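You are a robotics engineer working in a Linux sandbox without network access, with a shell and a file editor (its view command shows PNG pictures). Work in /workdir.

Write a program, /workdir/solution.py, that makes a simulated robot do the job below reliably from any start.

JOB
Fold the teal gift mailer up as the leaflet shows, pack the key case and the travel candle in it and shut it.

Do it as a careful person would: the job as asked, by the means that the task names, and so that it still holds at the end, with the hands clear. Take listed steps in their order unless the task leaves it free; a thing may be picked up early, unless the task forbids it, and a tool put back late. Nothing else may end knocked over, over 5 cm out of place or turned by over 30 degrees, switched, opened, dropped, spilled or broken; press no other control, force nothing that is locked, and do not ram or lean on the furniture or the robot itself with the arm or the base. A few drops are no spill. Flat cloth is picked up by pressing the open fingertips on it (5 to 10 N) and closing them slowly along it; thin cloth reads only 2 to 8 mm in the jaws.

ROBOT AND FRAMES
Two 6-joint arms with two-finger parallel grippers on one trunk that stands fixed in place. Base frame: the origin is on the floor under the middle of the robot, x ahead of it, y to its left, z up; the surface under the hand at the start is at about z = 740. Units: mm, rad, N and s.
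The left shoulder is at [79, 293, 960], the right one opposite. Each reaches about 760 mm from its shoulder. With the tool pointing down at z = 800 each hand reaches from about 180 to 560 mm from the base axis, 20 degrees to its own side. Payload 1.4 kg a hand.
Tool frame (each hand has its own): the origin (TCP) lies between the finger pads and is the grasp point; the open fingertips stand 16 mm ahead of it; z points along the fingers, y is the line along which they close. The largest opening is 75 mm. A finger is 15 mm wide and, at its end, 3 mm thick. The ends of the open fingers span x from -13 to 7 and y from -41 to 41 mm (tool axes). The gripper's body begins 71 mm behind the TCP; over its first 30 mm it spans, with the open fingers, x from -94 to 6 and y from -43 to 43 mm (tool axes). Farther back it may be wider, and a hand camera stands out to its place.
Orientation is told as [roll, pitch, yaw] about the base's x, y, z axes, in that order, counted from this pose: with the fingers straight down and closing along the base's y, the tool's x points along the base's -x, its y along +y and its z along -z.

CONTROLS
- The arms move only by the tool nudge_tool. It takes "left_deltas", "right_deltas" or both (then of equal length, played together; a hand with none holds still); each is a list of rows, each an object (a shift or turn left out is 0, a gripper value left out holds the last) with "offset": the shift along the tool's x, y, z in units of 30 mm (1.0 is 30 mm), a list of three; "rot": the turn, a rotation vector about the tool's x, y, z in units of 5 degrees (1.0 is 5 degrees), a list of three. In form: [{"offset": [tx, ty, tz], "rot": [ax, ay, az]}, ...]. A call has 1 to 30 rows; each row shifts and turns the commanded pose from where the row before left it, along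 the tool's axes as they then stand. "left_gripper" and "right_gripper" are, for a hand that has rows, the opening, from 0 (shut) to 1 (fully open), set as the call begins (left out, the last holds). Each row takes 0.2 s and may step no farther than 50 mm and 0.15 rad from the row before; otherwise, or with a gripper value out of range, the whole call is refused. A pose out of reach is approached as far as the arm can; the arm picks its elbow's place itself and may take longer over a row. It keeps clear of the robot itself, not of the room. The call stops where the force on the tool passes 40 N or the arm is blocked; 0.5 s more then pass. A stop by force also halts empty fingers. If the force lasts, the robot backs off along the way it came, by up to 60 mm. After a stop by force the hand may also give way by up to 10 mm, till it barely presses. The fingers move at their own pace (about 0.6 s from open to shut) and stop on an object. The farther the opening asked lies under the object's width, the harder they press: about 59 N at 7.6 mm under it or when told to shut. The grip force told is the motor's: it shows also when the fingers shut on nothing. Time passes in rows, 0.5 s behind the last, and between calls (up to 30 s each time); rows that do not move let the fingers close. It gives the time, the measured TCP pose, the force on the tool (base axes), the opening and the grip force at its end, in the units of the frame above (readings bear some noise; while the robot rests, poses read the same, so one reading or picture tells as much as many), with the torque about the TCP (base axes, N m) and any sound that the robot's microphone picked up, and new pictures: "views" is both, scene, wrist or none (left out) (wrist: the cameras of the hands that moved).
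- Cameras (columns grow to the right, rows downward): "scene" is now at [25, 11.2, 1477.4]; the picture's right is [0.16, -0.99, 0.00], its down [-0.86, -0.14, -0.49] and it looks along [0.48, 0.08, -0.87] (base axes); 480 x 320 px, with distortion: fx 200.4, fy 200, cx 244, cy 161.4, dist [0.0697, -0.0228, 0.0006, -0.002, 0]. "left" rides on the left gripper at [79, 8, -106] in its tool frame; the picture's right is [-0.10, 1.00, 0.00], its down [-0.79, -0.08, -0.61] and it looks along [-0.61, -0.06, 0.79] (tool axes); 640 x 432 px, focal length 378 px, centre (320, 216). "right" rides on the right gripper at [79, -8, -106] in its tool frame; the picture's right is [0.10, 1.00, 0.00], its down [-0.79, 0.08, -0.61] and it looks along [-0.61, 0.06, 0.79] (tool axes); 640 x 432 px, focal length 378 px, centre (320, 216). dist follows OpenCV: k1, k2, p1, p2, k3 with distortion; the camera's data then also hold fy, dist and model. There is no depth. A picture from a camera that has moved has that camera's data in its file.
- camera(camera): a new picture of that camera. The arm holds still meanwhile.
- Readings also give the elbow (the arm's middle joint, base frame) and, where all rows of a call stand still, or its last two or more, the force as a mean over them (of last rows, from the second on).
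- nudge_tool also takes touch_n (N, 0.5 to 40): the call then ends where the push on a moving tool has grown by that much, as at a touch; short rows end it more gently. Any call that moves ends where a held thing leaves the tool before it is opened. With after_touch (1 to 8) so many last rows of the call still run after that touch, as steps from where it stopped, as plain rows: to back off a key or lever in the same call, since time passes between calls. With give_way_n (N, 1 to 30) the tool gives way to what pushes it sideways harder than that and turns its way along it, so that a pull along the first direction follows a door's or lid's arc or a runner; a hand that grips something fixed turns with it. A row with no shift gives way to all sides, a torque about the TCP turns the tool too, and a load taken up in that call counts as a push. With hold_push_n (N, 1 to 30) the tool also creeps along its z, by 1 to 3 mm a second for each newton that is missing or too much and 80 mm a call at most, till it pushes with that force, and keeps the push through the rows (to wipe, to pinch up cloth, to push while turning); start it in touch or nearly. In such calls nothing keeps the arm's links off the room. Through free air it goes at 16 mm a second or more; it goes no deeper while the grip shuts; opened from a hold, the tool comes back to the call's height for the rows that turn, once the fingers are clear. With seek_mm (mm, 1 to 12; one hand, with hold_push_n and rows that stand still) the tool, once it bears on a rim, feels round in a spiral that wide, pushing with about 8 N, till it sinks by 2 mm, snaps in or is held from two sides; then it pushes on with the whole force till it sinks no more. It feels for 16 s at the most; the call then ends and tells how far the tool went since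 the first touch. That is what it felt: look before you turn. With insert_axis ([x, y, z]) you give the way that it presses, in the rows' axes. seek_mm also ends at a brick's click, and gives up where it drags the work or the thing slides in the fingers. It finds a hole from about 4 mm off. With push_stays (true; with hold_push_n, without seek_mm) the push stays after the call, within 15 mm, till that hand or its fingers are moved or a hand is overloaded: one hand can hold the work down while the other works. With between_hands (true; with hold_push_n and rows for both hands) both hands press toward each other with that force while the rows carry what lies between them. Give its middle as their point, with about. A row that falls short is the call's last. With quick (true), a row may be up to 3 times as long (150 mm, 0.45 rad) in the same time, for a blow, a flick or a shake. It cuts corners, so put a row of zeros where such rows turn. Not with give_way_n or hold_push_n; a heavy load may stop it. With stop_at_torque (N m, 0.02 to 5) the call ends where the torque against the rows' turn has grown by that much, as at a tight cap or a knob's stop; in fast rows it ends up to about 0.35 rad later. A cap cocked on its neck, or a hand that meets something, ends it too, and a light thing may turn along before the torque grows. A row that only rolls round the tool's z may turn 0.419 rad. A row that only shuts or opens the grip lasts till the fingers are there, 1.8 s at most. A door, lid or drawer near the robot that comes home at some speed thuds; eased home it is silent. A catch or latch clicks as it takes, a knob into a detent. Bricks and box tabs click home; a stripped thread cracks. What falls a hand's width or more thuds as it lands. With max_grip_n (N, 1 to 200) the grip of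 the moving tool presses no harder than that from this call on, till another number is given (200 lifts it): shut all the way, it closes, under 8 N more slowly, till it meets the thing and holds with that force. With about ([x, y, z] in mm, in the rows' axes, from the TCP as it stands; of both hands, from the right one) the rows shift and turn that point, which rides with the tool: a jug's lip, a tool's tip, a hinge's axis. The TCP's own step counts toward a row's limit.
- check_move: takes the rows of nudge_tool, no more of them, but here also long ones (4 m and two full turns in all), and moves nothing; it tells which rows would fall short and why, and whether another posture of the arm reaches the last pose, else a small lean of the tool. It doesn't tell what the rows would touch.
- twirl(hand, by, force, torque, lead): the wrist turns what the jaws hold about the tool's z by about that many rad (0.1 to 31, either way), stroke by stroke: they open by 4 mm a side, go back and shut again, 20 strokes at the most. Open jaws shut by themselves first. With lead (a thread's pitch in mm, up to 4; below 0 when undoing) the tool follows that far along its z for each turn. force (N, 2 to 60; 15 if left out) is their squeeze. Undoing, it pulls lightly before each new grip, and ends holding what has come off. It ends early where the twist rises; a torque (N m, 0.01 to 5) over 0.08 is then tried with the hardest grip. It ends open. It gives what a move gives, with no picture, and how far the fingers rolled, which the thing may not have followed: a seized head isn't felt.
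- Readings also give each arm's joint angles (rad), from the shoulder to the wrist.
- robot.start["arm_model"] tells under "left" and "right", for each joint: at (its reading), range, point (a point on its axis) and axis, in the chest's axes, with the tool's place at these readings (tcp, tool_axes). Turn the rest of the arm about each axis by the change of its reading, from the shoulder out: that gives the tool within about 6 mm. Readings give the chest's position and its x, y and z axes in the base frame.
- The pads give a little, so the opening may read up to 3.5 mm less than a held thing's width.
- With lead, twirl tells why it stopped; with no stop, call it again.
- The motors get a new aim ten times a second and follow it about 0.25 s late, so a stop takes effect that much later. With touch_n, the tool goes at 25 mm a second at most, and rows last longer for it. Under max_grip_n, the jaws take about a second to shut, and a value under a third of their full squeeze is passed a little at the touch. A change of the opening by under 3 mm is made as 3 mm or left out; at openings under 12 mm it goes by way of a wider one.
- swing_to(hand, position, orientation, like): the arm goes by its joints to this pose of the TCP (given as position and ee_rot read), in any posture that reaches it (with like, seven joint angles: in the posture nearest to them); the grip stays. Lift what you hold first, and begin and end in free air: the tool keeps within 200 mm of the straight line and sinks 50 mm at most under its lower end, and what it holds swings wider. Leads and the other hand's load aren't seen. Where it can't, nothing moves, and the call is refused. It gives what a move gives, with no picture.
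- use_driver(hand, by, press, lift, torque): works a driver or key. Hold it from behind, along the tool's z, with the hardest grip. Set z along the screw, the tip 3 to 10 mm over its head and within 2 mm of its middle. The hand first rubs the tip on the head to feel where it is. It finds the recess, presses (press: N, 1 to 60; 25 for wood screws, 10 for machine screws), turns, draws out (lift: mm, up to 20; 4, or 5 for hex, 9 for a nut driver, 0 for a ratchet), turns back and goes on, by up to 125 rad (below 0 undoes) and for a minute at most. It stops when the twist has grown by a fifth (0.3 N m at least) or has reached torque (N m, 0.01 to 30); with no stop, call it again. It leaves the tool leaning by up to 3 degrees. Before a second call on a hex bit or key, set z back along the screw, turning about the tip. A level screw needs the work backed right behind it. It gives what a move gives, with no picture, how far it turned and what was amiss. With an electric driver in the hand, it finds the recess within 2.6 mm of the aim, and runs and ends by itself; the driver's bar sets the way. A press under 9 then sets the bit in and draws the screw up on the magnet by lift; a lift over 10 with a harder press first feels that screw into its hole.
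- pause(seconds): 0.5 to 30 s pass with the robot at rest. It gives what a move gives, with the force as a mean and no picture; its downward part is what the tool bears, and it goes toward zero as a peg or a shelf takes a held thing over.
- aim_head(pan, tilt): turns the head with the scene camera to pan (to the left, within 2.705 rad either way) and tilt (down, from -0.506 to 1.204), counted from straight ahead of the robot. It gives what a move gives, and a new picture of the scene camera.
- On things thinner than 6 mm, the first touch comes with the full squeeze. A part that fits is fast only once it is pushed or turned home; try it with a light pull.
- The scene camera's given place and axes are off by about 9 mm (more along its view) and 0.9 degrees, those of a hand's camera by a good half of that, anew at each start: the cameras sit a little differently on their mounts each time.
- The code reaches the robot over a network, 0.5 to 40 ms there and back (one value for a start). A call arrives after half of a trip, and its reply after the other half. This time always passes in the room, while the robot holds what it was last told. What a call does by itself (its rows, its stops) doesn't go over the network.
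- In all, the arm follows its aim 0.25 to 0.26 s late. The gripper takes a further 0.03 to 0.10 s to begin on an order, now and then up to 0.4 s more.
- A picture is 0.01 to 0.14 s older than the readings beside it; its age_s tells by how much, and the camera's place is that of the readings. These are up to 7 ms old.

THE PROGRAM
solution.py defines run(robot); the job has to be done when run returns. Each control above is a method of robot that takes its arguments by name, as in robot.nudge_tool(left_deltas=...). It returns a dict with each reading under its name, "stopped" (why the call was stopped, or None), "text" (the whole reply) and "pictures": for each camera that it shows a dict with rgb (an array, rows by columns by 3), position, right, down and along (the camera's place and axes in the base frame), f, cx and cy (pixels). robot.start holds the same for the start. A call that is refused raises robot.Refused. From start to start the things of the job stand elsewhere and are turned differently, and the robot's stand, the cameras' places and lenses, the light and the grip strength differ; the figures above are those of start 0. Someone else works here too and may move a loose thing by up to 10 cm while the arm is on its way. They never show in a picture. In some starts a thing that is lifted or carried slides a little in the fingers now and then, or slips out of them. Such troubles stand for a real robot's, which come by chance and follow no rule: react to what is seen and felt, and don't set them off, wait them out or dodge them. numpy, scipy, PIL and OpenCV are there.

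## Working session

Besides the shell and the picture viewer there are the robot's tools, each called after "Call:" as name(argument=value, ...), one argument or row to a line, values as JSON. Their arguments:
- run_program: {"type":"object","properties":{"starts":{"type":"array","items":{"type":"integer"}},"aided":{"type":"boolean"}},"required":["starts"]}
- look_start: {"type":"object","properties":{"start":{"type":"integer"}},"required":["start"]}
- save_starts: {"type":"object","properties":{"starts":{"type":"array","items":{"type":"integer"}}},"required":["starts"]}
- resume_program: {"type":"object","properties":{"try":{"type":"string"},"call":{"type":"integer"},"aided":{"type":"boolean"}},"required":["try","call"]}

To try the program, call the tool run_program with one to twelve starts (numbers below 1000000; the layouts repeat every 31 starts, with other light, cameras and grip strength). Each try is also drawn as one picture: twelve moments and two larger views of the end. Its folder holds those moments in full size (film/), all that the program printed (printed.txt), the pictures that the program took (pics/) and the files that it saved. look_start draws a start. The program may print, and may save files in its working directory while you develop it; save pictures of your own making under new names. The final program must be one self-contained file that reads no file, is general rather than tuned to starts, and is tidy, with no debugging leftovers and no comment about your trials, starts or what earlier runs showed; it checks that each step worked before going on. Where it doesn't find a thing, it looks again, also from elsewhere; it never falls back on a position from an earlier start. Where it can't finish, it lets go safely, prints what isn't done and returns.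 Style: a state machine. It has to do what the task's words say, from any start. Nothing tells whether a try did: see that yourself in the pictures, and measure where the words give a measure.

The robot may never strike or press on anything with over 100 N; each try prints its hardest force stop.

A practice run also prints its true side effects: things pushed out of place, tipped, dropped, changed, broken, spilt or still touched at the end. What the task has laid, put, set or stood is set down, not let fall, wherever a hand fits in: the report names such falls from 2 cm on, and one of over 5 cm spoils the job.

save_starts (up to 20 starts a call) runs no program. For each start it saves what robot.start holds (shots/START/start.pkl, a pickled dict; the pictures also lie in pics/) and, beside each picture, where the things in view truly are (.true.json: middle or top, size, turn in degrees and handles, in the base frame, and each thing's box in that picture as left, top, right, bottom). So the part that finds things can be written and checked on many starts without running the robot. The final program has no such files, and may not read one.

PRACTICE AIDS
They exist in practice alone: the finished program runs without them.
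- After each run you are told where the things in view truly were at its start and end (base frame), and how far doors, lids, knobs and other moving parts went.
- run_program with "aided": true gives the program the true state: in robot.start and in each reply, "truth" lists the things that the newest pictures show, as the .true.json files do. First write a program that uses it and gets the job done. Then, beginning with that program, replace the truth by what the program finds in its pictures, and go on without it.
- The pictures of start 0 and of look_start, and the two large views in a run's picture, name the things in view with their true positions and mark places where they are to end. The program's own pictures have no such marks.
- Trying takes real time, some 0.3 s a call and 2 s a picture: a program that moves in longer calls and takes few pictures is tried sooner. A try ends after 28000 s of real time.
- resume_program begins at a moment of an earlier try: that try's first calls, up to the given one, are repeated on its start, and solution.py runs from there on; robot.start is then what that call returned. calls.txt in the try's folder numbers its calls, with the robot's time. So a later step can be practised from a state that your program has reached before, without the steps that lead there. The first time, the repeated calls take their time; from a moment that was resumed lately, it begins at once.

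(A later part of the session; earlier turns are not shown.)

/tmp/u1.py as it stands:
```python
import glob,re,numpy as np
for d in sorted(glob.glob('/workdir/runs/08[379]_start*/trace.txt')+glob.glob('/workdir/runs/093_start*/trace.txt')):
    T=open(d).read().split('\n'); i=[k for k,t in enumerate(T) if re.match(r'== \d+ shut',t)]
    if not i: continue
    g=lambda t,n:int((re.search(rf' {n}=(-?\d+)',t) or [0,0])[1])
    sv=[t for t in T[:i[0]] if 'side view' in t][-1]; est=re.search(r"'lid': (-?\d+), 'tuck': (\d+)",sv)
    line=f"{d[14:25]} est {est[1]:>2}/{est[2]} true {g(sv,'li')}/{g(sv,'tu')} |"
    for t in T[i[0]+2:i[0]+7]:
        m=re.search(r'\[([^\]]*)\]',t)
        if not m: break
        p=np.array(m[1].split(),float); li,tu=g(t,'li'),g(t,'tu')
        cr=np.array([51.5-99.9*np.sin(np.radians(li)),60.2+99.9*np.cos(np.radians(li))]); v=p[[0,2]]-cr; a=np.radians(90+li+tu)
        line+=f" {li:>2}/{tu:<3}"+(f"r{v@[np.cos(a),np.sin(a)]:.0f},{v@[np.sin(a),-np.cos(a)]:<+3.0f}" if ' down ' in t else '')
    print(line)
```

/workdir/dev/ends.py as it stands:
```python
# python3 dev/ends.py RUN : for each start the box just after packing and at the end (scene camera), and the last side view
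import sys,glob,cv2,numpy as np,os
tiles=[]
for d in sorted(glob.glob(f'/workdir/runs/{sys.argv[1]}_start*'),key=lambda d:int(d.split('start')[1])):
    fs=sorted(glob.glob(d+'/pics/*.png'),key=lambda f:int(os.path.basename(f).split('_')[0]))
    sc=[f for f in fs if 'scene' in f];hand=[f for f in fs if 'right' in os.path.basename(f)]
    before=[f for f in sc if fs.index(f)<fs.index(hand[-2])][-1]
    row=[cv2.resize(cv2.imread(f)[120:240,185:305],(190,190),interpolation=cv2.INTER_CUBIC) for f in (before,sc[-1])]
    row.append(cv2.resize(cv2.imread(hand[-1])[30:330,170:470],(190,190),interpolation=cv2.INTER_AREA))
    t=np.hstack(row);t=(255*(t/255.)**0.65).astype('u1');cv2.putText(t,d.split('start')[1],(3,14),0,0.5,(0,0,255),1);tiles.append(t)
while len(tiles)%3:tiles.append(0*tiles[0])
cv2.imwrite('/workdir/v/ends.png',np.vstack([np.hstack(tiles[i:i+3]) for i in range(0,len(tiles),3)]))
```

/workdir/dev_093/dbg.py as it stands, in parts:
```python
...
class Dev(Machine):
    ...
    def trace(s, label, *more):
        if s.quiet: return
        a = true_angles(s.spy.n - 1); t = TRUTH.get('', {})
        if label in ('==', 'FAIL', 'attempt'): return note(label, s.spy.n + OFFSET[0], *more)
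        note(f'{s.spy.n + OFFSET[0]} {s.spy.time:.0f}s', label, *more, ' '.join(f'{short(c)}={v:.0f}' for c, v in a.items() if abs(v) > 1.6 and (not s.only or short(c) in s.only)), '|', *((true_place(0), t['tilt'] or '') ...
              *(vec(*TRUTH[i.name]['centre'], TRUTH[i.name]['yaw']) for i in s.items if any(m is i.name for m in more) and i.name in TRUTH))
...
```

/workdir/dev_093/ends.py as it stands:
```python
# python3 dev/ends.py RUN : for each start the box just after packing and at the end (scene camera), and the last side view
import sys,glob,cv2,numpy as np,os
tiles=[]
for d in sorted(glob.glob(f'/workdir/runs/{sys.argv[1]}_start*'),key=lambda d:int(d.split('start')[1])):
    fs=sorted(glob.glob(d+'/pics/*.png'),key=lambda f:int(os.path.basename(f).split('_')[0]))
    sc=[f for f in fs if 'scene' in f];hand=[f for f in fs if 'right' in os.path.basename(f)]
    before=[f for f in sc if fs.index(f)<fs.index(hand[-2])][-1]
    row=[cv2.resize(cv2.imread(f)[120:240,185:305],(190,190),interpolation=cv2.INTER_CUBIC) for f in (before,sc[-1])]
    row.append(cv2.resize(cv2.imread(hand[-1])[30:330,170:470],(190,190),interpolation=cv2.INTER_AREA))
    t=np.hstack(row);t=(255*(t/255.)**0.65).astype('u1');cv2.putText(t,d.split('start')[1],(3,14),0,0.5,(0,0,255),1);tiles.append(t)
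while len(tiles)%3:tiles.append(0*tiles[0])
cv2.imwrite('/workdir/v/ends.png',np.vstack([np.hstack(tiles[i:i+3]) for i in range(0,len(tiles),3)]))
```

Call:
run_program(
  starts=[34,70,71,66,78,31,33,37,38,43,44,45],
  aided=true,
)

```text
start 34: the program ran to its end; ended at 709 s after 379 calls; force stops 0; side effects: none; picture: runs/094_start34/film.png
truly, at the start (base frame, mm): teal gift mailer middle [376.0, -16.0, 741.0], turned -82.0 degrees; key case middle [475.0, 291.0, 748.0], turned -176.0 degrees; teal gift mailer inside top [380.0, -15.0, 743.0], turned -82.0 degrees; travel candle middle [473.0, -322.0, 749.0], turned -135.0 degrees; teal gift mailer left wall top middle [354.0, 133.0, 741.0], turned to -0.0 degrees (shut 90.0, open 0.0); teal gift mailer left inner wall middle [349.0, 165.0, 741.0], turned to -0.0 degrees (shut 90.0, open 0.0); teal gift mailer left outer wall middle [359.0, 101.0, 741.0], turned to -0.0 degrees (shut 90.0, open 0.0); teal gift mailer left front ear middle [282.0, 79.0, 741.0], turned to -0.0 degrees (shut 90.0, open 0.0); teal gift mailer left back ear middle [439.0, 102.0, 741.0], turned to 0.0 degrees (shut 90.0, open 0.0); teal gift mailer front wall middle [296.0, -28.0, 741.0], turned to 0.0 degrees (shut 90.0, open 0.0); teal gift mailer back wall middle [456.0, -4.0, 741.0], turned to -0.0 degrees (shut 90.0, open 0.0); teal gift mailer left lid wing middle [520.0, 105.0, 741.0], turned to 0.0 degrees (shut 90.0, open 0.0); teal gift mailer lid middle [535.0, 7.0, 741.0], turned to -0.0 degrees (shut 90.0, open 0.0); teal gift mailer right front ear middle [313.0, -134.0, 741.0], turned to -0.0 degrees (shut 90.0, open 0.0); teal gift mailer right outer wall middle [393.0, -133.0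, 741.0], turned to -0.0 degrees (shut 90.0, open 0.0); teal gift mailer right back ear middle [470.0, -111.0, 741.0], turned to 0.0 degrees (shut 90.0, open 0.0)
truly, at the end (base frame, mm): key case middle [404.0, 52.0, 751.0], turned 179.0 degrees
truly, parts that move: teal gift mailer left wall top turns from 90 (shut) to 0 (open) degrees: -0 at the start, -0 to 97.3 on the way, 93.5 at the end; teal gift mailer left inner wall turns from 90 (shut) to 0 (open) degrees: -0 at the start, -0 to 107.6 on the way, 85.7 at the end; teal gift mailer left outer wall turns from 90 (shut) to 0 (open) degrees: -0 at the start, -0 to 90.4 on the way, 89.5 at the end; teal gift mailer left front ear turns from 90 (shut) to 0 (open) degrees: -0 at the start, -10.8 to 149.8 on the way, 89.4 at the end; teal gift mailer left back ear turns from 90 (shut) to 0 (open) degrees: 0 at the start, -1.1 to 142.2 on the way, 89.5 at the end; teal gift mailer front wall turns from 90 (shut) to 0 (open) degrees: 0 at the start, 0 to 140 on the way, 89.2 at the end; teal gift mailer back wall turns from 90 (shut) to 0 (open) degrees: -0 at the start, -0 to 138 on the way, 91.2 at the end; teal gift mailer left lid wing turns from 90 (shut) to 0 (open) degrees: 0 at the start, -0.9 to 165.8 on the way, 92.5 at the end
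The mailer is folded, packed and shut.

start 70: the program ran to its end; ended at 761 s after 425 calls; force stops 0; side effects: none; picture: runs/094_start70/film.png
truly, at the start (base frame, mm): teal gift mailer middle [348.0, -123.0, 741.0], turned 126.0 degrees; key case middle [248.0, 161.0, 748.0], turned -124.0 degrees; teal gift mailer inside top [345.0, -126.0, 743.0], turned 126.0 degrees; travel candle middle [397.0, -487.0, 749.0], turned 107.0 degrees; teal gift mailer right wall top middle [260.0, -1.0, 741.0], turned to -0.0 degrees (shut 90.0, open 0.0); teal gift mailer right inner wall middle [241.0, 25.0, 741.0], turned to -0.0 degrees (shut 90.0, open 0.0); teal gift mailer left lid wing middle [275.0, -297.0, 741.0], turned to 0.0 degrees (shut 90.0, open 0.0); teal gift mailer right outer wall middle [279.0, -28.0, 741.0], turned to -0.0 degrees (shut 90.0, open 0.0); teal gift mailer left back ear middle [346.0, -257.0, 741.0], turned to 0.0 degrees (shut 90.0, open 0.0); teal gift mailer right front ear middle [349.0, 10.0, 741.0], turned to -0.0 degrees (shut 90.0, open 0.0); teal gift mailer lid middle [218.0, -217.0, 741.0], turned to -0.0 degrees (shut 90.0, open 0.0); teal gift mailer back wall middle [282.0, -171.0, 741.0], turned to -0.0 degrees (shut 90.0, open 0.0); teal gift mailer right back ear middle [221.0, -83.0, 741.0], turned to 0.0 degrees (shut 90.0, open 0.0); teal gift mailer left outer wall middle [417.0, -219.0, 741.0], turned to -0.0 degrees (shut 90.0, open 0.0); teal gift mailer tuck flap middle [157.0, -262.0, 741.0], turned to -0.0 degrees (shut 90.0, open 0.0); teal gift mailer left wall top middle [436.0, -245.0, 741.0], turned to -0.0 degrees (shut 90.0, open 0.0)
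truly, at the end (base frame, mm): key case middle [402.0, 43.0, 751.0], turned 179.0 degrees
truly, parts that move: teal gift mailer right wall top turns from 90 (shut) to 0 (open) degrees: -0 at the start, -0 to 99.3 on the way, 93.9 at the end; teal gift mailer right inner wall turns from 90 (shut) to 0 (open) degrees: -0 at the start, -0 to 107.9 on the way, 85.4 at the end; teal gift mailer left lid wing turns from 90 (shut) to 0 (open) degrees: 0 at the start, -0.2 to 170.4 on the way, 95.4 at the end; teal gift mailer right outer wall turns from 90 (shut) to 0 (open) degrees: -0 at the start, -0 to 90.4 on the way, 89.5 at the end; teal gift mailer left back ear turns from 90 (shut) to 0 (open) degrees: 0 at the start, -1.2 to 142.3 on the way, 89.5 at the end; teal gift mailer right front ear turns from 90 (shut) to 0 (open) degrees: -0 at the start, -11.1 to 154.3 on the way, 89.4 at the end; teal gift mailer lid turns from 90 (shut) to 0 (open) degrees: -0 at the start, -7.1 to 91.4 on the way, 91.4 at the end; teal gift mailer back wall turns from 90 (shut) to 0 (open) degrees: -0 at the start, -0 to 137.3 on the way, 91.3 at the end
The mailer is folded, packed and shut.

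start 71: the program ran to its end; ended at 762 s after 401 calls; force stops 1, the hardest at 40 N; side effects: none; picture: runs/094_start71/film.png
truly, at the start (base frame, mm): teal gift mailer middle [386.0, -30.0, 741.0], turned 12.0 degrees; key case middle [453.0, 357.0, 748.0], turned -55.0 degrees; teal gift mailer inside top [385.0, -26.0, 743.0], turned 12.0 degrees; travel candle middle [487.0, -233.0, 749.0], turned -130.0 degrees; teal gift mailer lid middle [354.0, 127.0, 741.0], turned to -0.0 degrees (shut 90.0, open 0.0); teal gift mailer left lid wing middle [257.0, 107.0, 741.0], turned to 0.0 degrees (shut 90.0, open 0.0); teal gift mailer back wall middle [370.0, 50.0, 741.0], turned to -0.0 degrees (shut 90.0, open 0.0); teal gift mailer left back ear middle [265.0, 26.0, 741.0], turned to 0.0 degrees (shut 90.0, open 0.0); teal gift mailer tuck flap middle [338.0, 201.0, 741.0], turned to -0.0 degrees (shut 90.0, open 0.0); teal gift mailer right lid wing middle [450.0, 147.0, 741.0], turned to 0.0 degrees (shut 90.0, open 0.0); teal gift mailer right back ear middle [475.0, 70.0, 741.0], turned to 0.0 degrees (shut 90.0, open 0.0); teal gift mailer left outer wall middle [271.0, -54.0, 741.0], turned to -0.0 degrees (shut 90.0, open 0.0); teal gift mailer left wall top middle [238.0, -61.0, 741.0], turned to -0.0 degrees (shut 90.0, open 0.0); teal gift mailer left inner wall middle [207.0, -67.0, 741.0], turned to -0.0 degrees (shut 90.0, open 0.0); teal gift mailer right outer wall middle [502.0, -6.0, 741.0], turned to -0.0 degrees (shut 90.0, open 0.0); teal gift mailer front wall middle [402.0, -109.0, 741.0], turned to 0.0 degrees (shut 90.0, open 0.0)
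truly, at the end (base frame, mm): key case middle [398.0, 49.0, 751.0], turned -1.0 degrees; teal gift mailer left wall top middle [394.0, 107.0, 800.0], turned to 93.2 degrees (shut 90.0, open 0.0)
truly, parts that move: teal gift mailer lid turns from 90 (shut) to 0 (open) degrees: -0 at the start, -8 to 91.4 on the way, 91.4 at the end; teal gift mailer left lid wing turns from 90 (shut) to 0 (open) degrees: 0 at the start, -0.6 to 172 on the way, 96.6 at the end; teal gift mailer back wall turns from 90 (shut) to 0 (open) degrees: -0 at the start, -0 to 138 on the way, 91.3 at the end; teal gift mailer left back ear turns from 90 (shut) to 0 (open) degrees: 0 at the start, -1.1 to 151.6 on the way, 89.5 at the end; teal gift mailer tuck flap turns from 90 (shut) to 0 (open) degrees: -0 at the start, -0 to 127.3 on the way, 88.2 at the end; teal gift mailer right lid wing turns from 90 (shut) to 0 (open) degrees: 0 at the start, -1.2 to 172 on the way, 96.5 at the end; teal gift mailer right back ear turns from 90 (shut) to 0 (open) degrees: 0 at the start, -4.9 to 143.9 on the way, 89.4 at the end; teal gift mailer left outer wall turns from 90 (shut) to 0 (open) degrees: -0 at the start, -0 to 90.5 on the way, 89.5 at the end
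rolling in the right wall: stopped in row 11 (right hand): the force on the tool passed its limit at 40 N (the readings are from after the stop); the commanded pose is now the measured one
The mailer is folded, packed and shut.

start 66: the program ran to its end; ended at 808 s after 439 calls; force stops 0; side effects: none; picture: runs/094_start66/film.png
truly, at the start (base frame, mm): teal gift mailer middle [466.0, -114.0, 741.0], turned -114.0 degrees; key case middle [356.0, 83.0, 748.0], turned 35.0 degrees; teal gift mailer inside top [470.0, -116.0, 743.0], turned -114.0 degrees; travel candle middle [307.0, -342.0, 749.0], turned -115.0 degrees; teal gift mailer left front ear middle [437.0, 16.0, 741.0], turned to -0.0 degrees (shut 90.0, open 0.0); teal gift mailer front wall middle [392.0, -81.0, 741.0], turned to 0.0 degrees (shut 90.0, open 0.0); teal gift mailer right front ear middle [350.0, -180.0, 741.0], turned to -0.0 degrees (shut 90.0, open 0.0); teal gift mailer right inner wall middle [392.0, -281.0, 741.0], turned to -0.0 degrees (shut 90.0, open 0.0); teal gift mailer right wall top middle [405.0, -252.0, 741.0], turned to -0.0 degrees (shut 90.0, open 0.0); teal gift mailer right outer wall middle [418.0, -222.0, 741.0], turned to -0.0 degrees (shut 90.0, open 0.0); teal gift mailer right back ear middle [495.0, -245.0, 741.0], turned to 0.0 degrees (shut 90.0, open 0.0); teal gift mailer left outer wall middle [514.0, -6.0, 741.0], turned to -0.0 degrees (shut 90.0, open 0.0); teal gift mailer left wall top middle [527.0, 24.0, 741.0], turned to -0.0 degrees (shut 90.0, open 0.0); teal gift mailer left inner wall middle [540.0, 53.0, 741.0], turned to -0.0 degrees (shut 90.0, open 0.0); teal gift mailer back wall middle [540.0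, -147.0, 741.0], turned to -0.0 degrees (shut 90.0, open 0.0); teal gift mailer right lid wing middle [573.0, -269.0, 741.0], turned to 0.0 degrees (shut 90.0, open 0.0)
truly, at the end (base frame, mm): key case middle [378.0, 53.0, 751.0], turned 1.0 degrees; teal gift mailer left wall top middle [378.0, 111.0, 800.0], turned to 93.4 degrees (shut 90.0, open 0.0); teal gift mailer left outer wall middle [378.0, 114.0, 771.0], turned to 89.5 degrees (shut 90.0, open 0.0)
truly, parts that move: teal gift mailer left front ear turns from 90 (shut) to 0 (open) degrees: -0 at the start, -11.7 to 149.1 on the way, 89.4 at the end; teal gift mailer front wall turns from 90 (shut) to 0 (open) degrees: 0 at the start, 0 to 140.4 on the way, 89.1 at the end; teal gift mailer right front ear turns from 90 (shut) to 0 (open) degrees: -0 at the start, -11.7 to 149.8 on the way, 89.4 at the end; teal gift mailer right inner wall turns from 90 (shut) to 0 (open) degrees: -0 at the start, -0 to 109.5 on the way, 86.8 at the end; teal gift mailer right wall top turns from 90 (shut) to 0 (open) degrees: -0 at the start, -0 to 99.1 on the way, 92.5 at the end; teal gift mailer right outer wall turns from 90 (shut) to 0 (open) degrees: -0 at the start, -0 to 90.4 on the way, 89.5 at the end; teal gift mailer right back ear turns from 90 (shut) to 0 (open) degrees: 0 at the start, -4.9 to 141.8 on the way, 89.4 at the end; teal gift mailer left outer wall turns from 90 (shut) to 0 (open) degrees: -0 at the start, -0 to 90.5 on the way, 89.5 at the end
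shutting the lid: stopped in row 12 (right hand): the arm was blocked; the commanded pose is now the measured one
shutting the lid: the tuck flap does not give way to the fingers
The mailer is folded, packed and shut.

start 78: the program ran to its end; ended at 716 s after 375 calls; force stops 0; side effects: none; picture: runs/094_start78/film.png
truly, at the start (base frame, mm): teal gift mailer middle [434.0, 64.0, 741.0], turned -118.0 degrees; key case middle [450.0, 391.0, 748.0], turned 145.0 degrees; teal gift mailer inside top [438.0, 62.0, 743.0], turned -118.0 degrees; travel candle middle [426.0, -241.0, 749.0], turned -18.0 degrees; teal gift mailer right front ear middle [314.0, 6.0, 741.0], turned to -0.0 degrees (shut 90.0, open 0.0); teal gift mailer right inner wall middle [349.0, -98.0, 741.0], turned to -0.0 degrees (shut 90.0, open 0.0); teal gift mailer right wall top middle [364.0, -70.0, 741.0], turned to -0.0 degrees (shut 90.0, open 0.0); teal gift mailer right outer wall middle [379.0, -41.0, 741.0], turned to -0.0 degrees (shut 90.0, open 0.0); teal gift mailer front wall middle [363.0, 101.0, 741.0], turned to 0.0 degrees (shut 90.0, open 0.0); teal gift mailer right back ear middle [455.0, -68.0, 741.0], turned to 0.0 degrees (shut 90.0, open 0.0); teal gift mailer back wall middle [506.0, 26.0, 741.0], turned to -0.0 degrees (shut 90.0, open 0.0); teal gift mailer right lid wing middle [531.0, -98.0, 741.0], turned to 0.0 degrees (shut 90.0, open 0.0); teal gift mailer left front ear middle [414.0, 196.0, 741.0], turned to -0.0 degrees (shut 90.0, open 0.0); teal gift mailer lid middle [576.0, -11.0, 741.0], turned to -0.0 degrees (shut 90.0, open 0.0); teal gift mailer left outer wall middle [489.0, 168.0, 741.0], turned to -0.0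 degrees (shut 90.0, open 0.0); teal gift mailer left back ear middle [555.0, 122.0, 741.0], turned to 0.0 degrees (shut 90.0, open 0.0)
truly, at the end (base frame, mm): teal gift mailer middle [404.0, 22.0, 741.0], turned -90.0 degrees; key case middle [405.0, 50.0, 751.0], turned -180.0 degrees
truly, parts that move: teal gift mailer right front ear turns from 90 (shut) to 0 (open) degrees: -0 at the start, -14.3 to 154.6 on the way, 89.4 at the end; teal gift mailer right inner wall turns from 90 (shut) to 0 (open) degrees: -0 at the start, -0 to 107 on the way, 86 at the end; teal gift mailer right wall top turns from 90 (shut) to 0 (open) degrees: -0 at the start, -0 to 99.1 on the way, 93.3 at the end; teal gift mailer right outer wall turns from 90 (shut) to 0 (open) degrees: -0 at the start, -0 to 90.4 on the way, 89.5 at the end; teal gift mailer front wall turns from 90 (shut) to 0 (open) degrees: 0 at the start, 0 to 141.7 on the way, 89.2 at the end; teal gift mailer right back ear turns from 90 (shut) to 0 (open) degrees: 0 at the start, -5.2 to 148.4 on the way, 89.4 at the end; teal gift mailer back wall turns from 90 (shut) to 0 (open) degrees: -0 at the start, -0 to 138.2 on the way, 91.3 at the end; teal gift mailer right lid wing turns from 90 (shut) to 0 (open) degrees: 0 at the start, -0.4 to 172 on the way, 96.3 at the end
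The mailer is folded, packed and shut.

start 31: the program ran to its end; ended at 714 s after 374 calls; force stops 0; side effects: none; picture: runs/094_start31/film.png
truly, at the start (base frame, mm): teal gift mailer middle [477.0, 52.0, 741.0], turned 150.0 degrees; key case middle [432.0, 386.0, 748.0], turned -79.0 degrees; teal gift mailer inside top [475.0, 48.0, 743.0], turned 150.0 degrees; travel candle middle [519.0, -294.0, 749.0], turned 9.0 degrees; teal gift mailer right inner wall middle [318.0, 142.0, 741.0], turned to -0.0 degrees (shut 90.0, open 0.0); teal gift mailer right wall top middle [346.0, 127.0, 741.0], turned to -0.0 degrees (shut 90.0, open 0.0); teal gift mailer right outer wall middle [375.0, 110.0, 741.0], turned to -0.0 degrees (shut 90.0, open 0.0); teal gift mailer right front ear middle [423.0, 174.0, 741.0], turned to -0.0 degrees (shut 90.0, open 0.0); teal gift mailer right back ear middle [345.0, 36.0, 741.0], turned to 0.0 degrees (shut 90.0, open 0.0); teal gift mailer right lid wing middle [312.0, -39.0, 741.0], turned to 0.0 degrees (shut 90.0, open 0.0); teal gift mailer front wall middle [517.0, 122.0, 741.0], turned to 0.0 degrees (shut 90.0, open 0.0); teal gift mailer back wall middle [437.0, -19.0, 741.0], turned to -0.0 degrees (shut 90.0, open 0.0); teal gift mailer tuck flap middle [360.0, -153.0, 741.0], turned to -0.0 degrees (shut 90.0, open 0.0); teal gift mailer lid middle [398.0, -88.0, 741.0], turned to -0.0 degrees (shut 90.0, open 0.0); teal gift mailer left front ear middle [610.0, 68.0, 741.0], turned to -0.0 degrees (shut 90.0, open 0.0); teal gift mailer left outer wall middle [580.0, -7.0, 741.0], turned to -0.0 degrees (shut 90.0, open 0.0)
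truly, at the end (base frame, mm): teal gift mailer middle [413.0, 19.0, 741.0], turned -90.0 degrees; key case middle [414.0, 45.0, 751.0], turned -1.0 degrees
truly, parts that move: teal gift mailer right inner wall turns from 90 (shut) to 0 (open) degrees: -0 at the start, -0 to 108.3 on the way, 85.7 at the end; teal gift mailer right wall top turns from 90 (shut) to 0 (open) degrees: -0 at the start, -0 to 99.3 on the way, 93.6 at the end; teal gift mailer right outer wall turns from 90 (shut) to 0 (open) degrees: -0 at the start, -0 to 90.5 on the way, 89.5 at the end; teal gift mailer right front ear turns from 90 (shut) to 0 (open) degrees: -0 at the start, -5.7 to 151.2 on the way, 89.4 at the end; teal gift mailer right back ear turns from 90 (shut) to 0 (open) degrees: 0 at the start, -4.1 to 149.1 on the way, 89.4 at the end; teal gift mailer right lid wing turns from 90 (shut) to 0 (open) degrees: 0 at the start, -0.6 to 167.8 on the way, 93.9 at the end; teal gift mailer front wall turns from 90 (shut) to 0 (open) degrees: 0 at the start, 0 to 137.5 on the way, 89.2 at the end; teal gift mailer back wall turns from 90 (shut) to 0 (open) degrees: -0 at the start, -0 to 137.5 on the way, 91.3 at the end
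The mailer is folded, packed and shut.

start 33: the program ran to its end; ended at 731 s after 377 calls; force stops 0; side effects: none; picture: runs/094_start33/film.png
truly, at the start (base frame, mm): teal gift mailer middle [344.0, 55.0, 741.0], turned -110.0 degrees; key case middle [373.0, 431.0, 748.0], turned 99.0 degrees; teal gift mailer inside top [348.0, 54.0, 743.0], turned -110.0 degrees; travel candle middle [273.0, -262.0, 749.0], turned -85.0 degrees; teal gift mailer left front ear middle [307.0, 184.0, 741.0], turned to -0.0 degrees (shut 90.0, open 0.0); teal gift mailer left wall top middle [397.0, 197.0, 741.0], turned to -0.0 degrees (shut 90.0, open 0.0); teal gift mailer left outer wall middle [385.0, 166.0, 741.0], turned to -0.0 degrees (shut 90.0, open 0.0); teal gift mailer left inner wall middle [408.0, 227.0, 741.0], turned to -0.0 degrees (shut 90.0, open 0.0); teal gift mailer right outer wall middle [304.0, -55.0, 741.0], turned to -0.0 degrees (shut 90.0, open 0.0); teal gift mailer right front ear middle [233.0, -18.0, 741.0], turned to -0.0 degrees (shut 90.0, open 0.0); teal gift mailer right wall top middle [292.0, -86.0, 741.0], turned to -0.0 degrees (shut 90.0, open 0.0); teal gift mailer right inner wall middle [281.0, -116.0, 741.0], turned to -0.0 degrees (shut 90.0, open 0.0); teal gift mailer left back ear middle [456.0, 129.0, 741.0], turned to 0.0 degrees (shut 90.0, open 0.0); teal gift mailer front wall middle [269.0, 83.0, 741.0], turned to 0.0 degrees (shut 90.0, open 0.0); teal gift mailer right back ear middle [382.0, -73.0, 741.0], turned to 0.0 degrees (shut 90.0, open 0.0); teal gift mailer back wall middle [421.0, 27.0, 741.0], turned to -0.0 degrees (shut 90.0, open 0.0)
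truly, at the end (base frame, mm): key case middle [399.0, 53.0, 751.0], turned 1.0 degrees; teal gift mailer left wall top middle [395.0, 108.0, 800.0], turned to 93.5 degrees (shut 90.0, open 0.0)
truly, parts that move: teal gift mailer left front ear turns from 90 (shut) to 0 (open) degrees: -0 at the start, -12.1 to 153.6 on the way, 89.4 at the end; teal gift mailer left wall top turns from 90 (shut) to 0 (open) degrees: -0 at the start, -0.1 to 96.4 on the way, 93.5 at the end; teal gift mailer left outer wall turns from 90 (shut) to 0 (open) degrees: -0 at the start, -0 to 90.4 on the way, 89.5 at the end; teal gift mailer left inner wall turns from 90 (shut) to 0 (open) degrees: -0 at the start, -0 to 107.5 on the way, 85.8 at the end; teal gift mailer right outer wall turns from 90 (shut) to 0 (open) degrees: -0 at the start, -0 to 90.5 on the way, 89.5 at the end; teal gift mailer right front ear turns from 90 (shut) to 0 (open) degrees: -0 at the start, -12.1 to 154.4 on the way, 89.4 at the end; teal gift mailer right wall top turns from 90 (shut) to 0 (open) degrees: -0 at the start, -0 to 99.2 on the way, 92.4 at the end; teal gift mailer right inner wall turns from 90 (shut) to 0 (open) degrees: -0 at the start, -0 to 119.9 on the way, 86.9 at the end
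moving the items out of the way: the travel candle is no longer there
The mailer is folded, packed and shut.

start 37: the program ran to its end; ended at 738 s after 385 calls; force stops 1, the hardest at 40 N; side effects: none; picture: runs/094_start37/film.png
truly, at the start (base frame, mm): teal gift mailer middle [460.0, 110.0, 741.0], turned -117.0 degrees; key case middle [345.0, 346.0, 748.0], turned 177.0 degrees; teal gift mailer inside top [464.0, 108.0, 743.0], turned -117.0 degrees; travel candle middle [593.0, -232.0, 749.0], turned -9.0 degrees; teal gift mailer left front ear middle [439.0, 242.0, 741.0], turned to -0.0 degrees (shut 90.0, open 0.0); teal gift mailer front wall middle [389.0, 147.0, 741.0], turned to 0.0 degrees (shut 90.0, open 0.0); teal gift mailer left outer wall middle [514.0, 215.0, 741.0], turned to -0.0 degrees (shut 90.0, open 0.0); teal gift mailer left wall top middle [529.0, 244.0, 741.0], turned to -0.0 degrees (shut 90.0, open 0.0); teal gift mailer right front ear middle [340.0, 51.0, 741.0], turned to -0.0 degrees (shut 90.0, open 0.0); teal gift mailer left inner wall middle [544.0, 272.0, 741.0], turned to -0.0 degrees (shut 90.0, open 0.0); teal gift mailer right outer wall middle [406.0, 5.0, 741.0], turned to -0.0 degrees (shut 90.0, open 0.0); teal gift mailer left back ear middle [580.0, 169.0, 741.0], turned to 0.0 degrees (shut 90.0, open 0.0); teal gift mailer back wall middle [532.0, 73.0, 741.0], turned to -0.0 degrees (shut 90.0, open 0.0); teal gift mailer right wall top middle [391.0, -24.0, 741.0], turned to -0.0 degrees (shut 90.0, open 0.0); teal gift mailer right back ear middle [482.0, -22.0, 741.0], turned to 0.0 degrees (shut 90.0, open 0.0); teal gift mailer right inner wall middle [376.0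, -53.0, 741.0], turned to -0.0 degrees (shut 90.0, open 0.0)
truly, at the end (base frame, mm): key case middle [406.0, 45.0, 751.0], turned 179.0 degrees
truly, parts that move: teal gift mailer left front ear turns from 90 (shut) to 0 (open) degrees: -0 at the start, -14.6 to 154.2 on the way, 89.4 at the end; teal gift mailer front wall turns from 90 (shut) to 0 (open) degrees: 0 at the start, 0 to 141.8 on the way, 89.2 at the end; teal gift mailer left outer wall turns from 90 (shut) to 0 (open) degrees: -0 at the start, -0 to 90.4 on the way, 89.5 at the end; teal gift mailer left wall top turns from 90 (shut) to 0 (open) degrees: -0 at the start, -0 to 98.3 on the way, 92.5 at the end; teal gift mailer right front ear turns from 90 (shut) to 0 (open) degrees: -0 at the start, -14.6 to 154.2 on the way, 89.4 at the end; teal gift mailer left inner wall turns from 90 (shut) to 0 (open) degrees: -0 at the start, -0 to 112 on the way, 86.8 at the end; teal gift mailer right outer wall turns from 90 (shut) to 0 (open) degrees: -0 at the start, -0.1 to 90.4 on the way, 89.5 at the end; teal gift mailer left back ear turns from 90 (shut) to 0 (open) degrees: 0 at the start, -1.1 to 148 on the way, 89.5 at the end
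laying the blank straight: stopped in row 20 (left hand): the force on the tool passed its limit at 40 N (the readings are from after the stop); the commanded pose is now the measured one
The mailer is folded, packed and shut.

start 38: the program ran to its end; ended at 708 s after 376 calls; force stops 0; side effects: none; picture: runs/094_start38/film.png
truly, at the start (base frame, mm): teal gift mailer middle [544.0, -1.0, 741.0], turned 107.0 degrees; key case middle [541.0, 363.0, 748.0], turned -64.0 degrees; teal gift mailer inside top [540.0, -2.0, 743.0], turned 107.0 degrees; travel candle middle [458.0, -224.0, 749.0], turned 131.0 degrees; teal gift mailer left lid wing middle [419.0, -142.0, 741.0], turned to 0.0 degrees (shut 90.0, open 0.0)
truly, at the end (base frame, mm): teal gift mailer middle [414.0, 25.0, 741.0], turned -92.0 degrees; key case middle [409.0, 55.0, 751.0], turned 0.0 degrees; teal gift mailer left wall top middle [418.0, 110.0, 800.0], turned to 93.7 degrees (shut 90.0, open 0.0)
truly, parts that move: teal gift mailer left lid wing turns from 90 (shut) to 0 (open) degrees: 0 at the start, -0.4 to 172 on the way, 96.6 at the end; teal gift mailer right inner wall turns from 90 (shut) to 0 (open) degrees: -0 at the start, -0 to 107.4 on the way, 86.5 at the end; teal gift mailer right wall top turns from 90 (shut) to 0 (open) degrees: -0 at the start, -0 to 99.3 on the way, 92.8 at the end; teal gift mailer left back ear turns from 90 (shut) to 0 (open) degrees: 0 at the start, -1.2 to 139.2 on the way, 89.5 at the end; teal gift mailer right outer wall turns from 90 (shut) to 0 (open) degrees: -0 at the start, -0 to 90.4 on the way, 89.5 at the end; teal gift mailer right back ear turns from 90 (shut) to 0 (open) degrees: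 0 at the start, -3.6 to 141.9 on the way, 89.4 at the end; teal gift mailer tuck flap turns from 90 (shut) to 0 (open) degrees: -0 at the start, -0 to 114 on the way, 88.1 at the end; teal gift mailer left inner wall turns from 90 (shut) to 0 (open) degrees: -0 at the start, -0 to 108.6 on the way, 85.6 at the end
The mailer is folded, packed and shut.

start 43: the program ran to its end; ended at 713 s after 381 calls; force stops 0; side effects: none; picture: runs/094_start43/film.png
truly, at the start (base frame, mm): teal gift mailer middle [438.0, -76.0, 741.0], turned 140.0 degrees; key case middle [527.0, 141.0, 748.0], turned -52.0 degrees; teal gift mailer inside top [435.0, -79.0, 743.0], turned 140.0 degrees; travel candle middle [552.0, -301.0, 749.0], turned 105.0 degrees; teal gift mailer lid middle [334.0, -198.0, 741.0], turned to -0.0 degrees (shut 90.0, open 0.0); teal gift mailer tuck flap middle [285.0, -256.0, 741.0], turned to -0.0 degrees (shut 90.0, open 0.0); teal gift mailer left lid wing middle [409.0, -262.0, 741.0], turned to 0.0 degrees (shut 90.0, open 0.0); teal gift mailer back wall middle [385.0, -138.0, 741.0], turned to -0.0 degrees (shut 90.0, open 0.0); teal gift mailer right lid wing middle [259.0, -135.0, 741.0], turned to 0.0 degrees (shut 90.0, open 0.0); teal gift mailer left back ear middle [468.0, -206.0, 741.0], turned to 0.0 degrees (shut 90.0, open 0.0); teal gift mailer right back ear middle [304.0, -67.0, 741.0], turned to 0.0 degrees (shut 90.0, open 0.0); teal gift mailer left outer wall middle [528.0, -152.0, 741.0], turned to -0.0 degrees (shut 90.0, open 0.0); teal gift mailer right outer wall middle [348.0, 0.0, 741.0], turned to -0.0 degrees (shut 90.0, open 0.0); teal gift mailer left wall top middle [553.0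, -174.0, 741.0], turned to -0.0 degrees (shut 90.0, open 0.0); teal gift mailer right wall top middle [323.0, 22.0, 741.0], turned to -0.0 degrees (shut 90.0, open 0.0); teal gift mailer left inner wall middle [577.0, -194.0, 741.0], turned to -0.0 degrees (shut 90.0, open 0.0)
truly, at the end (base frame, mm): key case middle [393.0, 56.0, 751.0], turned 0.0 degrees; teal gift mailer left wall top middle [394.0, 113.0, 800.0], turned to 93.4 degrees (shut 90.0, open 0.0)
truly, parts that move: teal gift mailer lid turns from 90 (shut) to 0 (open) degrees: -0 at the start, -6.5 to 91.5 on the way, 91.4 at the end; teal gift mailer tuck flap turns from 90 (shut) to 0 (open) degrees: -0 at the start, -0 to 127.7 on the way, 88.1 at the end; teal gift mailer left lid wing turns from 90 (shut) to 0 (open) degrees: 0 at the start, -0.3 to 171.9 on the way, 95.9 at the end; teal gift mailer back wall turns from 90 (shut) to 0 (open) degrees: -0 at the start, -0 to 137.6 on the way, 91.2 at the end; teal gift mailer right lid wing turns from 90 (shut) to 0 (open) degrees: 0 at the start, -0.9 to 172 on the way, 96.5 at the end; teal gift mailer left back ear turns from 90 (shut) to 0 (open) degrees: 0 at the start, -1.1 to 141.4 on the way, 89.4 at the end; teal gift mailer right back ear turns from 90 (shut) to 0 (open) degrees: 0 at the start, -4.3 to 147.5 on the way, 89.4 at the end; teal gift mailer left outer wall turns from 90 (shut) to 0 (open) degrees: -0 at the start, -0 to 90.6 on the way, 89.6 at the end
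The mailer is folded, packed and shut.

start 44: the program ran to its end; ended at 689 s after 364 calls; force stops 0; side effects: none; picture: runs/094_start44/film.png
truly, at the start (base frame, mm): teal gift mailer middle [466.0, -43.0, 741.0], turned -128.0 degrees; key case middle [292.0, 281.0, 748.0], turned 63.0 degrees; teal gift mailer inside top [469.0, -46.0, 743.0], turned -128.0 degrees; travel candle middle [449.0, -296.0, 749.0], turned -145.0 degrees; teal gift mailer front wall middle [402.0, 6.0, 741.0], turned to 0.0 degrees (shut 90.0, open 0.0); teal gift mailer left front ear middle [468.0, 91.0, 741.0], turned to -0.0 degrees (shut 90.0, open 0.0); teal gift mailer right front ear middle [337.0, -80.0, 741.0], turned to -0.0 degrees (shut 90.0, open 0.0); teal gift mailer left outer wall middle [538.0, 50.0, 741.0], turned to -0.0 degrees (shut 90.0, open 0.0); teal gift mailer left wall top middle [558.0, 77.0, 741.0], turned to -0.0 degrees (shut 90.0, open 0.0); teal gift mailer left inner wall middle [577.0, 102.0, 741.0], turned to -0.0 degrees (shut 90.0, open 0.0); teal gift mailer right outer wall middle [394.0, -137.0, 741.0], turned to -0.0 degrees (shut 90.0, open 0.0); teal gift mailer right wall top middle [374.0, -163.0, 741.0], turned to -0.0 degrees (shut 90.0, open 0.0); teal gift mailer back wall middle [530.0, -93.0, 741.0], turned to -0.0 degrees (shut 90.0, open 0.0); teal gift mailer left back ear middle [594.0, -6.0, 741.0], turned to 0.0 degrees (shut 90.0, open 0.0); teal gift mailer right inner wall middle [354.0, -188.0, 741.0], turned to -0.0 degrees (shut 90.0, open 0.0); teal gift mailer right back ear middle [463.0, -177.0, 741.0], turned to 0.0 degrees (shut 90.0, open 0.0)
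truly, at the end (base frame, mm): key case middle [402.0, 50.0, 751.0], turned 0.0 degrees
truly, parts that move: teal gift mailer front wall turns from 90 (shut) to 0 (open) degrees: 0 at the start, 0 to 140.5 on the way, 89.2 at the end; teal gift mailer left front ear turns from 90 (shut) to 0 (open) degrees: -0 at the start, -11.8 to 153.3 on the way, 89.4 at the end; teal gift mailer right front ear turns from 90 (shut) to 0 (open) degrees: -0 at the start, -11.8 to 150.7 on the way, 89.4 at the end; teal gift mailer left outer wall turns from 90 (shut) to 0 (open) degrees: -0 at the start, -0 to 90.6 on the way, 89.5 at the end; teal gift mailer left wall top turns from 90 (shut) to 0 (open) degrees: -0 at the start, -0 to 97.6 on the way, 92.5 at the end; teal gift mailer left inner wall turns from 90 (shut) to 0 (open) degrees: -0 at the start, -0 to 108.5 on the way, 86.8 at the end; teal gift mailer right outer wall turns from 90 (shut) to 0 (open) degrees: -0 at the start, -0 to 90.4 on the way, 89.5 at the end; teal gift mailer right wall top turns from 90 (shut) to 0 (open) degrees: -0 at the start, -0.2 to 99.4 on the way, 93.2 at the end
The mailer is folded, packed and shut.

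start 45: the program ran to its end; ended at 708 s after 385 calls; force stops 0; side effects: none; picture: runs/094_start45/film.png
truly, at the start (base frame, mm): teal gift mailer middle [461.0, 108.0, 741.0], turned -147.0 degrees; key case middle [483.0, 328.0, 748.0], turned 23.0 degrees; teal gift mailer inside top [463.0, 105.0, 743.0], turned -147.0 degrees; travel candle middle [394.0, -219.0, 749.0], turned -4.0 degrees; teal gift mailer right inner wall middle [308.0, 7.0, 741.0], turned to -0.0 degrees (shut 90.0, open 0.0); teal gift mailer right wall top middle [335.0, 25.0, 741.0], turned to -0.0 degrees (shut 90.0, open 0.0); teal gift mailer right back ear middle [415.0, -18.0, 741.0], turned to 0.0 degrees (shut 90.0, open 0.0); teal gift mailer right outer wall middle [362.0, 43.0, 741.0], turned to -0.0 degrees (shut 90.0, open 0.0); teal gift mailer right lid wing middle [467.0, -80.0, 741.0], turned to 0.0 degrees (shut 90.0, open 0.0); teal gift mailer right front ear middle [328.0, 115.0, 741.0], turned to -0.0 degrees (shut 90.0, open 0.0); teal gift mailer back wall middle [506.0, 40.0, 741.0], turned to -0.0 degrees (shut 90.0, open 0.0); teal gift mailer lid middle [549.0, -26.0, 741.0], turned to -0.0 degrees (shut 90.0, open 0.0); teal gift mailer tuck flap middle [591.0, -89.0, 741.0], turned to -0.0 degrees (shut 90.0, open 0.0); teal gift mailer front wall middle [417.0, 175.0, 741.0], turned to 0.0 degrees (shut 90.0, open 0.0); teal gift mailer left lid wing middle [632.0, 28.0, 741.0], turned to 0.0 degrees (shut 90.0, open 0.0); teal gift mailer left back ear middle [595.0, 101.0, 741.0], turned to 0.0 degrees (shut 90.0, open 0.0)
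truly, at the end (base frame, mm): key case middle [409.0, 46.0, 751.0], turned 0.0 degrees
truly, parts that move: teal gift mailer right inner wall turns from 90 (shut) to 0 (open) degrees: -0 at the start, -0 to 109.1 on the way, 86.3 at the end; teal gift mailer right wall top turns from 90 (shut) to 0 (open) degrees: -0 at the start, -0.1 to 99.3 on the way, 93 at the end; teal gift mailer right back ear turns from 90 (shut) to 0 (open) degrees: 0 at the start, -4.4 to 146.7 on the way, 89.4 at the end; teal gift mailer right outer wall turns from 90 (shut) to 0 (open) degrees: -0 at the start, -0 to 90.4 on the way, 89.5 at the end; teal gift mailer right lid wing turns from 90 (shut) to 0 (open) degrees: 0 at the start, 0 to 171.4 on the way, 95.6 at the end; teal gift mailer right front ear turns from 90 (shut) to 0 (open) degrees: -0 at the start, -11.7 to 151.5 on the way, 89.4 at the end; teal gift mailer back wall turns from 90 (shut) to 0 (open) degrees: -0 at the start, -0 to 137.7 on the way, 91.3 at the end; teal gift mailer lid turns from 90 (shut) to 0 (open) degrees: -0 at the start, -8.8 to 91.4 on the way, 91.4 at the end
packing the candle and the key case: the travel candle is no longer there
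The mailer is folded, packed and shut.
```

```bash
cd /workdir; ls runs/094_start66; python3 dev/ends.py 094; cat /tmp/r6.py | head -30; python3 - <<'E'
import re
s=open('/tmp/u1.py').read().replace("glob.glob('/workdir/runs/08[379]_start*/trace.txt')+glob.glob('/workdir/runs/093_start*/trace.txt')","glob.glob('/workdir/runs/094_start*/trace.txt')")
exec(s)
E
```

```text
calls.txt
film
film.png
log.pkl
pics
printed.txt
solution.py
trace.txt
exec(open('/workdir/dev/dry.py').read())
L,P=pickle.load(open(f'/workdir/runs/{sys.argv[1]}/log.pkl','rb'));h=sys.argv[2]
def rowsof(e,h):
    rows=e['kw'].get(h+'_deltas');p,R=e['arms'][h]['sent'];out=[(p,R)]
    for r in rows[::-1]:
        R=R@turn(vec(*r['rot'])*5).T;p=p-R@vec(*r['offset'])*30;out.append((p,R))
    return out[::-1]
tip=lambda g:g[0]+TIP*g[1][:,2]
for e in L:
    if e['n'] in map(int,sys.argv[3:]):
        r=e['reply'];rd=vec(*r[h+'_position']),Rotation.from_euler('xyz',r[h+'_ee_rot']).as_matrix()@DOWN
        print(e['n'],e['name'],r.get('stopped'),'read',tip(rd),'F',r[h+'_contact_force'],'q',np.round(arm_ik(h,*rd),2).tolist())
        if r.get('stopped') and h+'_deltas' in e['kw']:
            for g in rowsof(e,h):print('     ',tip(g),np.round(arm_ik(h,*g),2).tolist())
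            print(e['arms'][h]['err'])
094_start31 est  0/56 true 0/57 |  2/57 r33,+4   6/69 r32,+3   7/86 r36,+2   8/105r40,+2  14/118
094_start33 est  0/56 true 0/57 |  0/57 r39,+5   6/68 r30,+2   9/88 r31,+2  11/104r32,+2  13/130
094_start34 est  3/48 true 0/53 |  0/53 r44,+1   5/70 r38,+1   7/90 r41,+2   8/104r44,+1  15/115
094_start37 est  3/56 true 0/57 |  0/57 r44,+1   6/71 r37,+3   7/92 r41,+3   8/108r44,+3  13/120
094_start38 est  0/56 true 0/56 |  0/56 r39,+3   6/69 r32,+2   8/89 r37,+1  11/103r38,+1  18/111
094_start43 est  3/48 true 0/52 |  0/52 r41,+3   4/65 r37,+3   7/81 r32,+2   7/99 r38,+2  11/113
094_start44 est  3/56 true 0/56 |  2/59 r39,+3   7/76 r34,+3   9/95 r39,+3  11/109r40,+3  15/122
094_start45 est  0/56 true 0/57 |  0/57 r39,+6   4/65 r36,+2   7/87 r34,+2   8/102r38,+1  14/116
094_start66 est  3/56 true 0/55 |  0/55 r42,+1   5/69 r36,+2   7/90 r37,+2   8/107r41,+1  14/117
094_start70 est  0/56 true 0/58 |  0/58 r40,+4   5/66 r35,+3   7/88 r36,+2   8/104r39,+2  13/118
094_start71 est  0/56 true 0/57 |  3/59 r31,+5   6/70 r32,+2   8/90 r35,+2  10/105r36,+2  15/117
094_start78 est  0/56 true 0/55 |  0/55 r38,+6   4/63 r34,+3   7/76 r30,+1   8/97 r34,+2  12/111
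```

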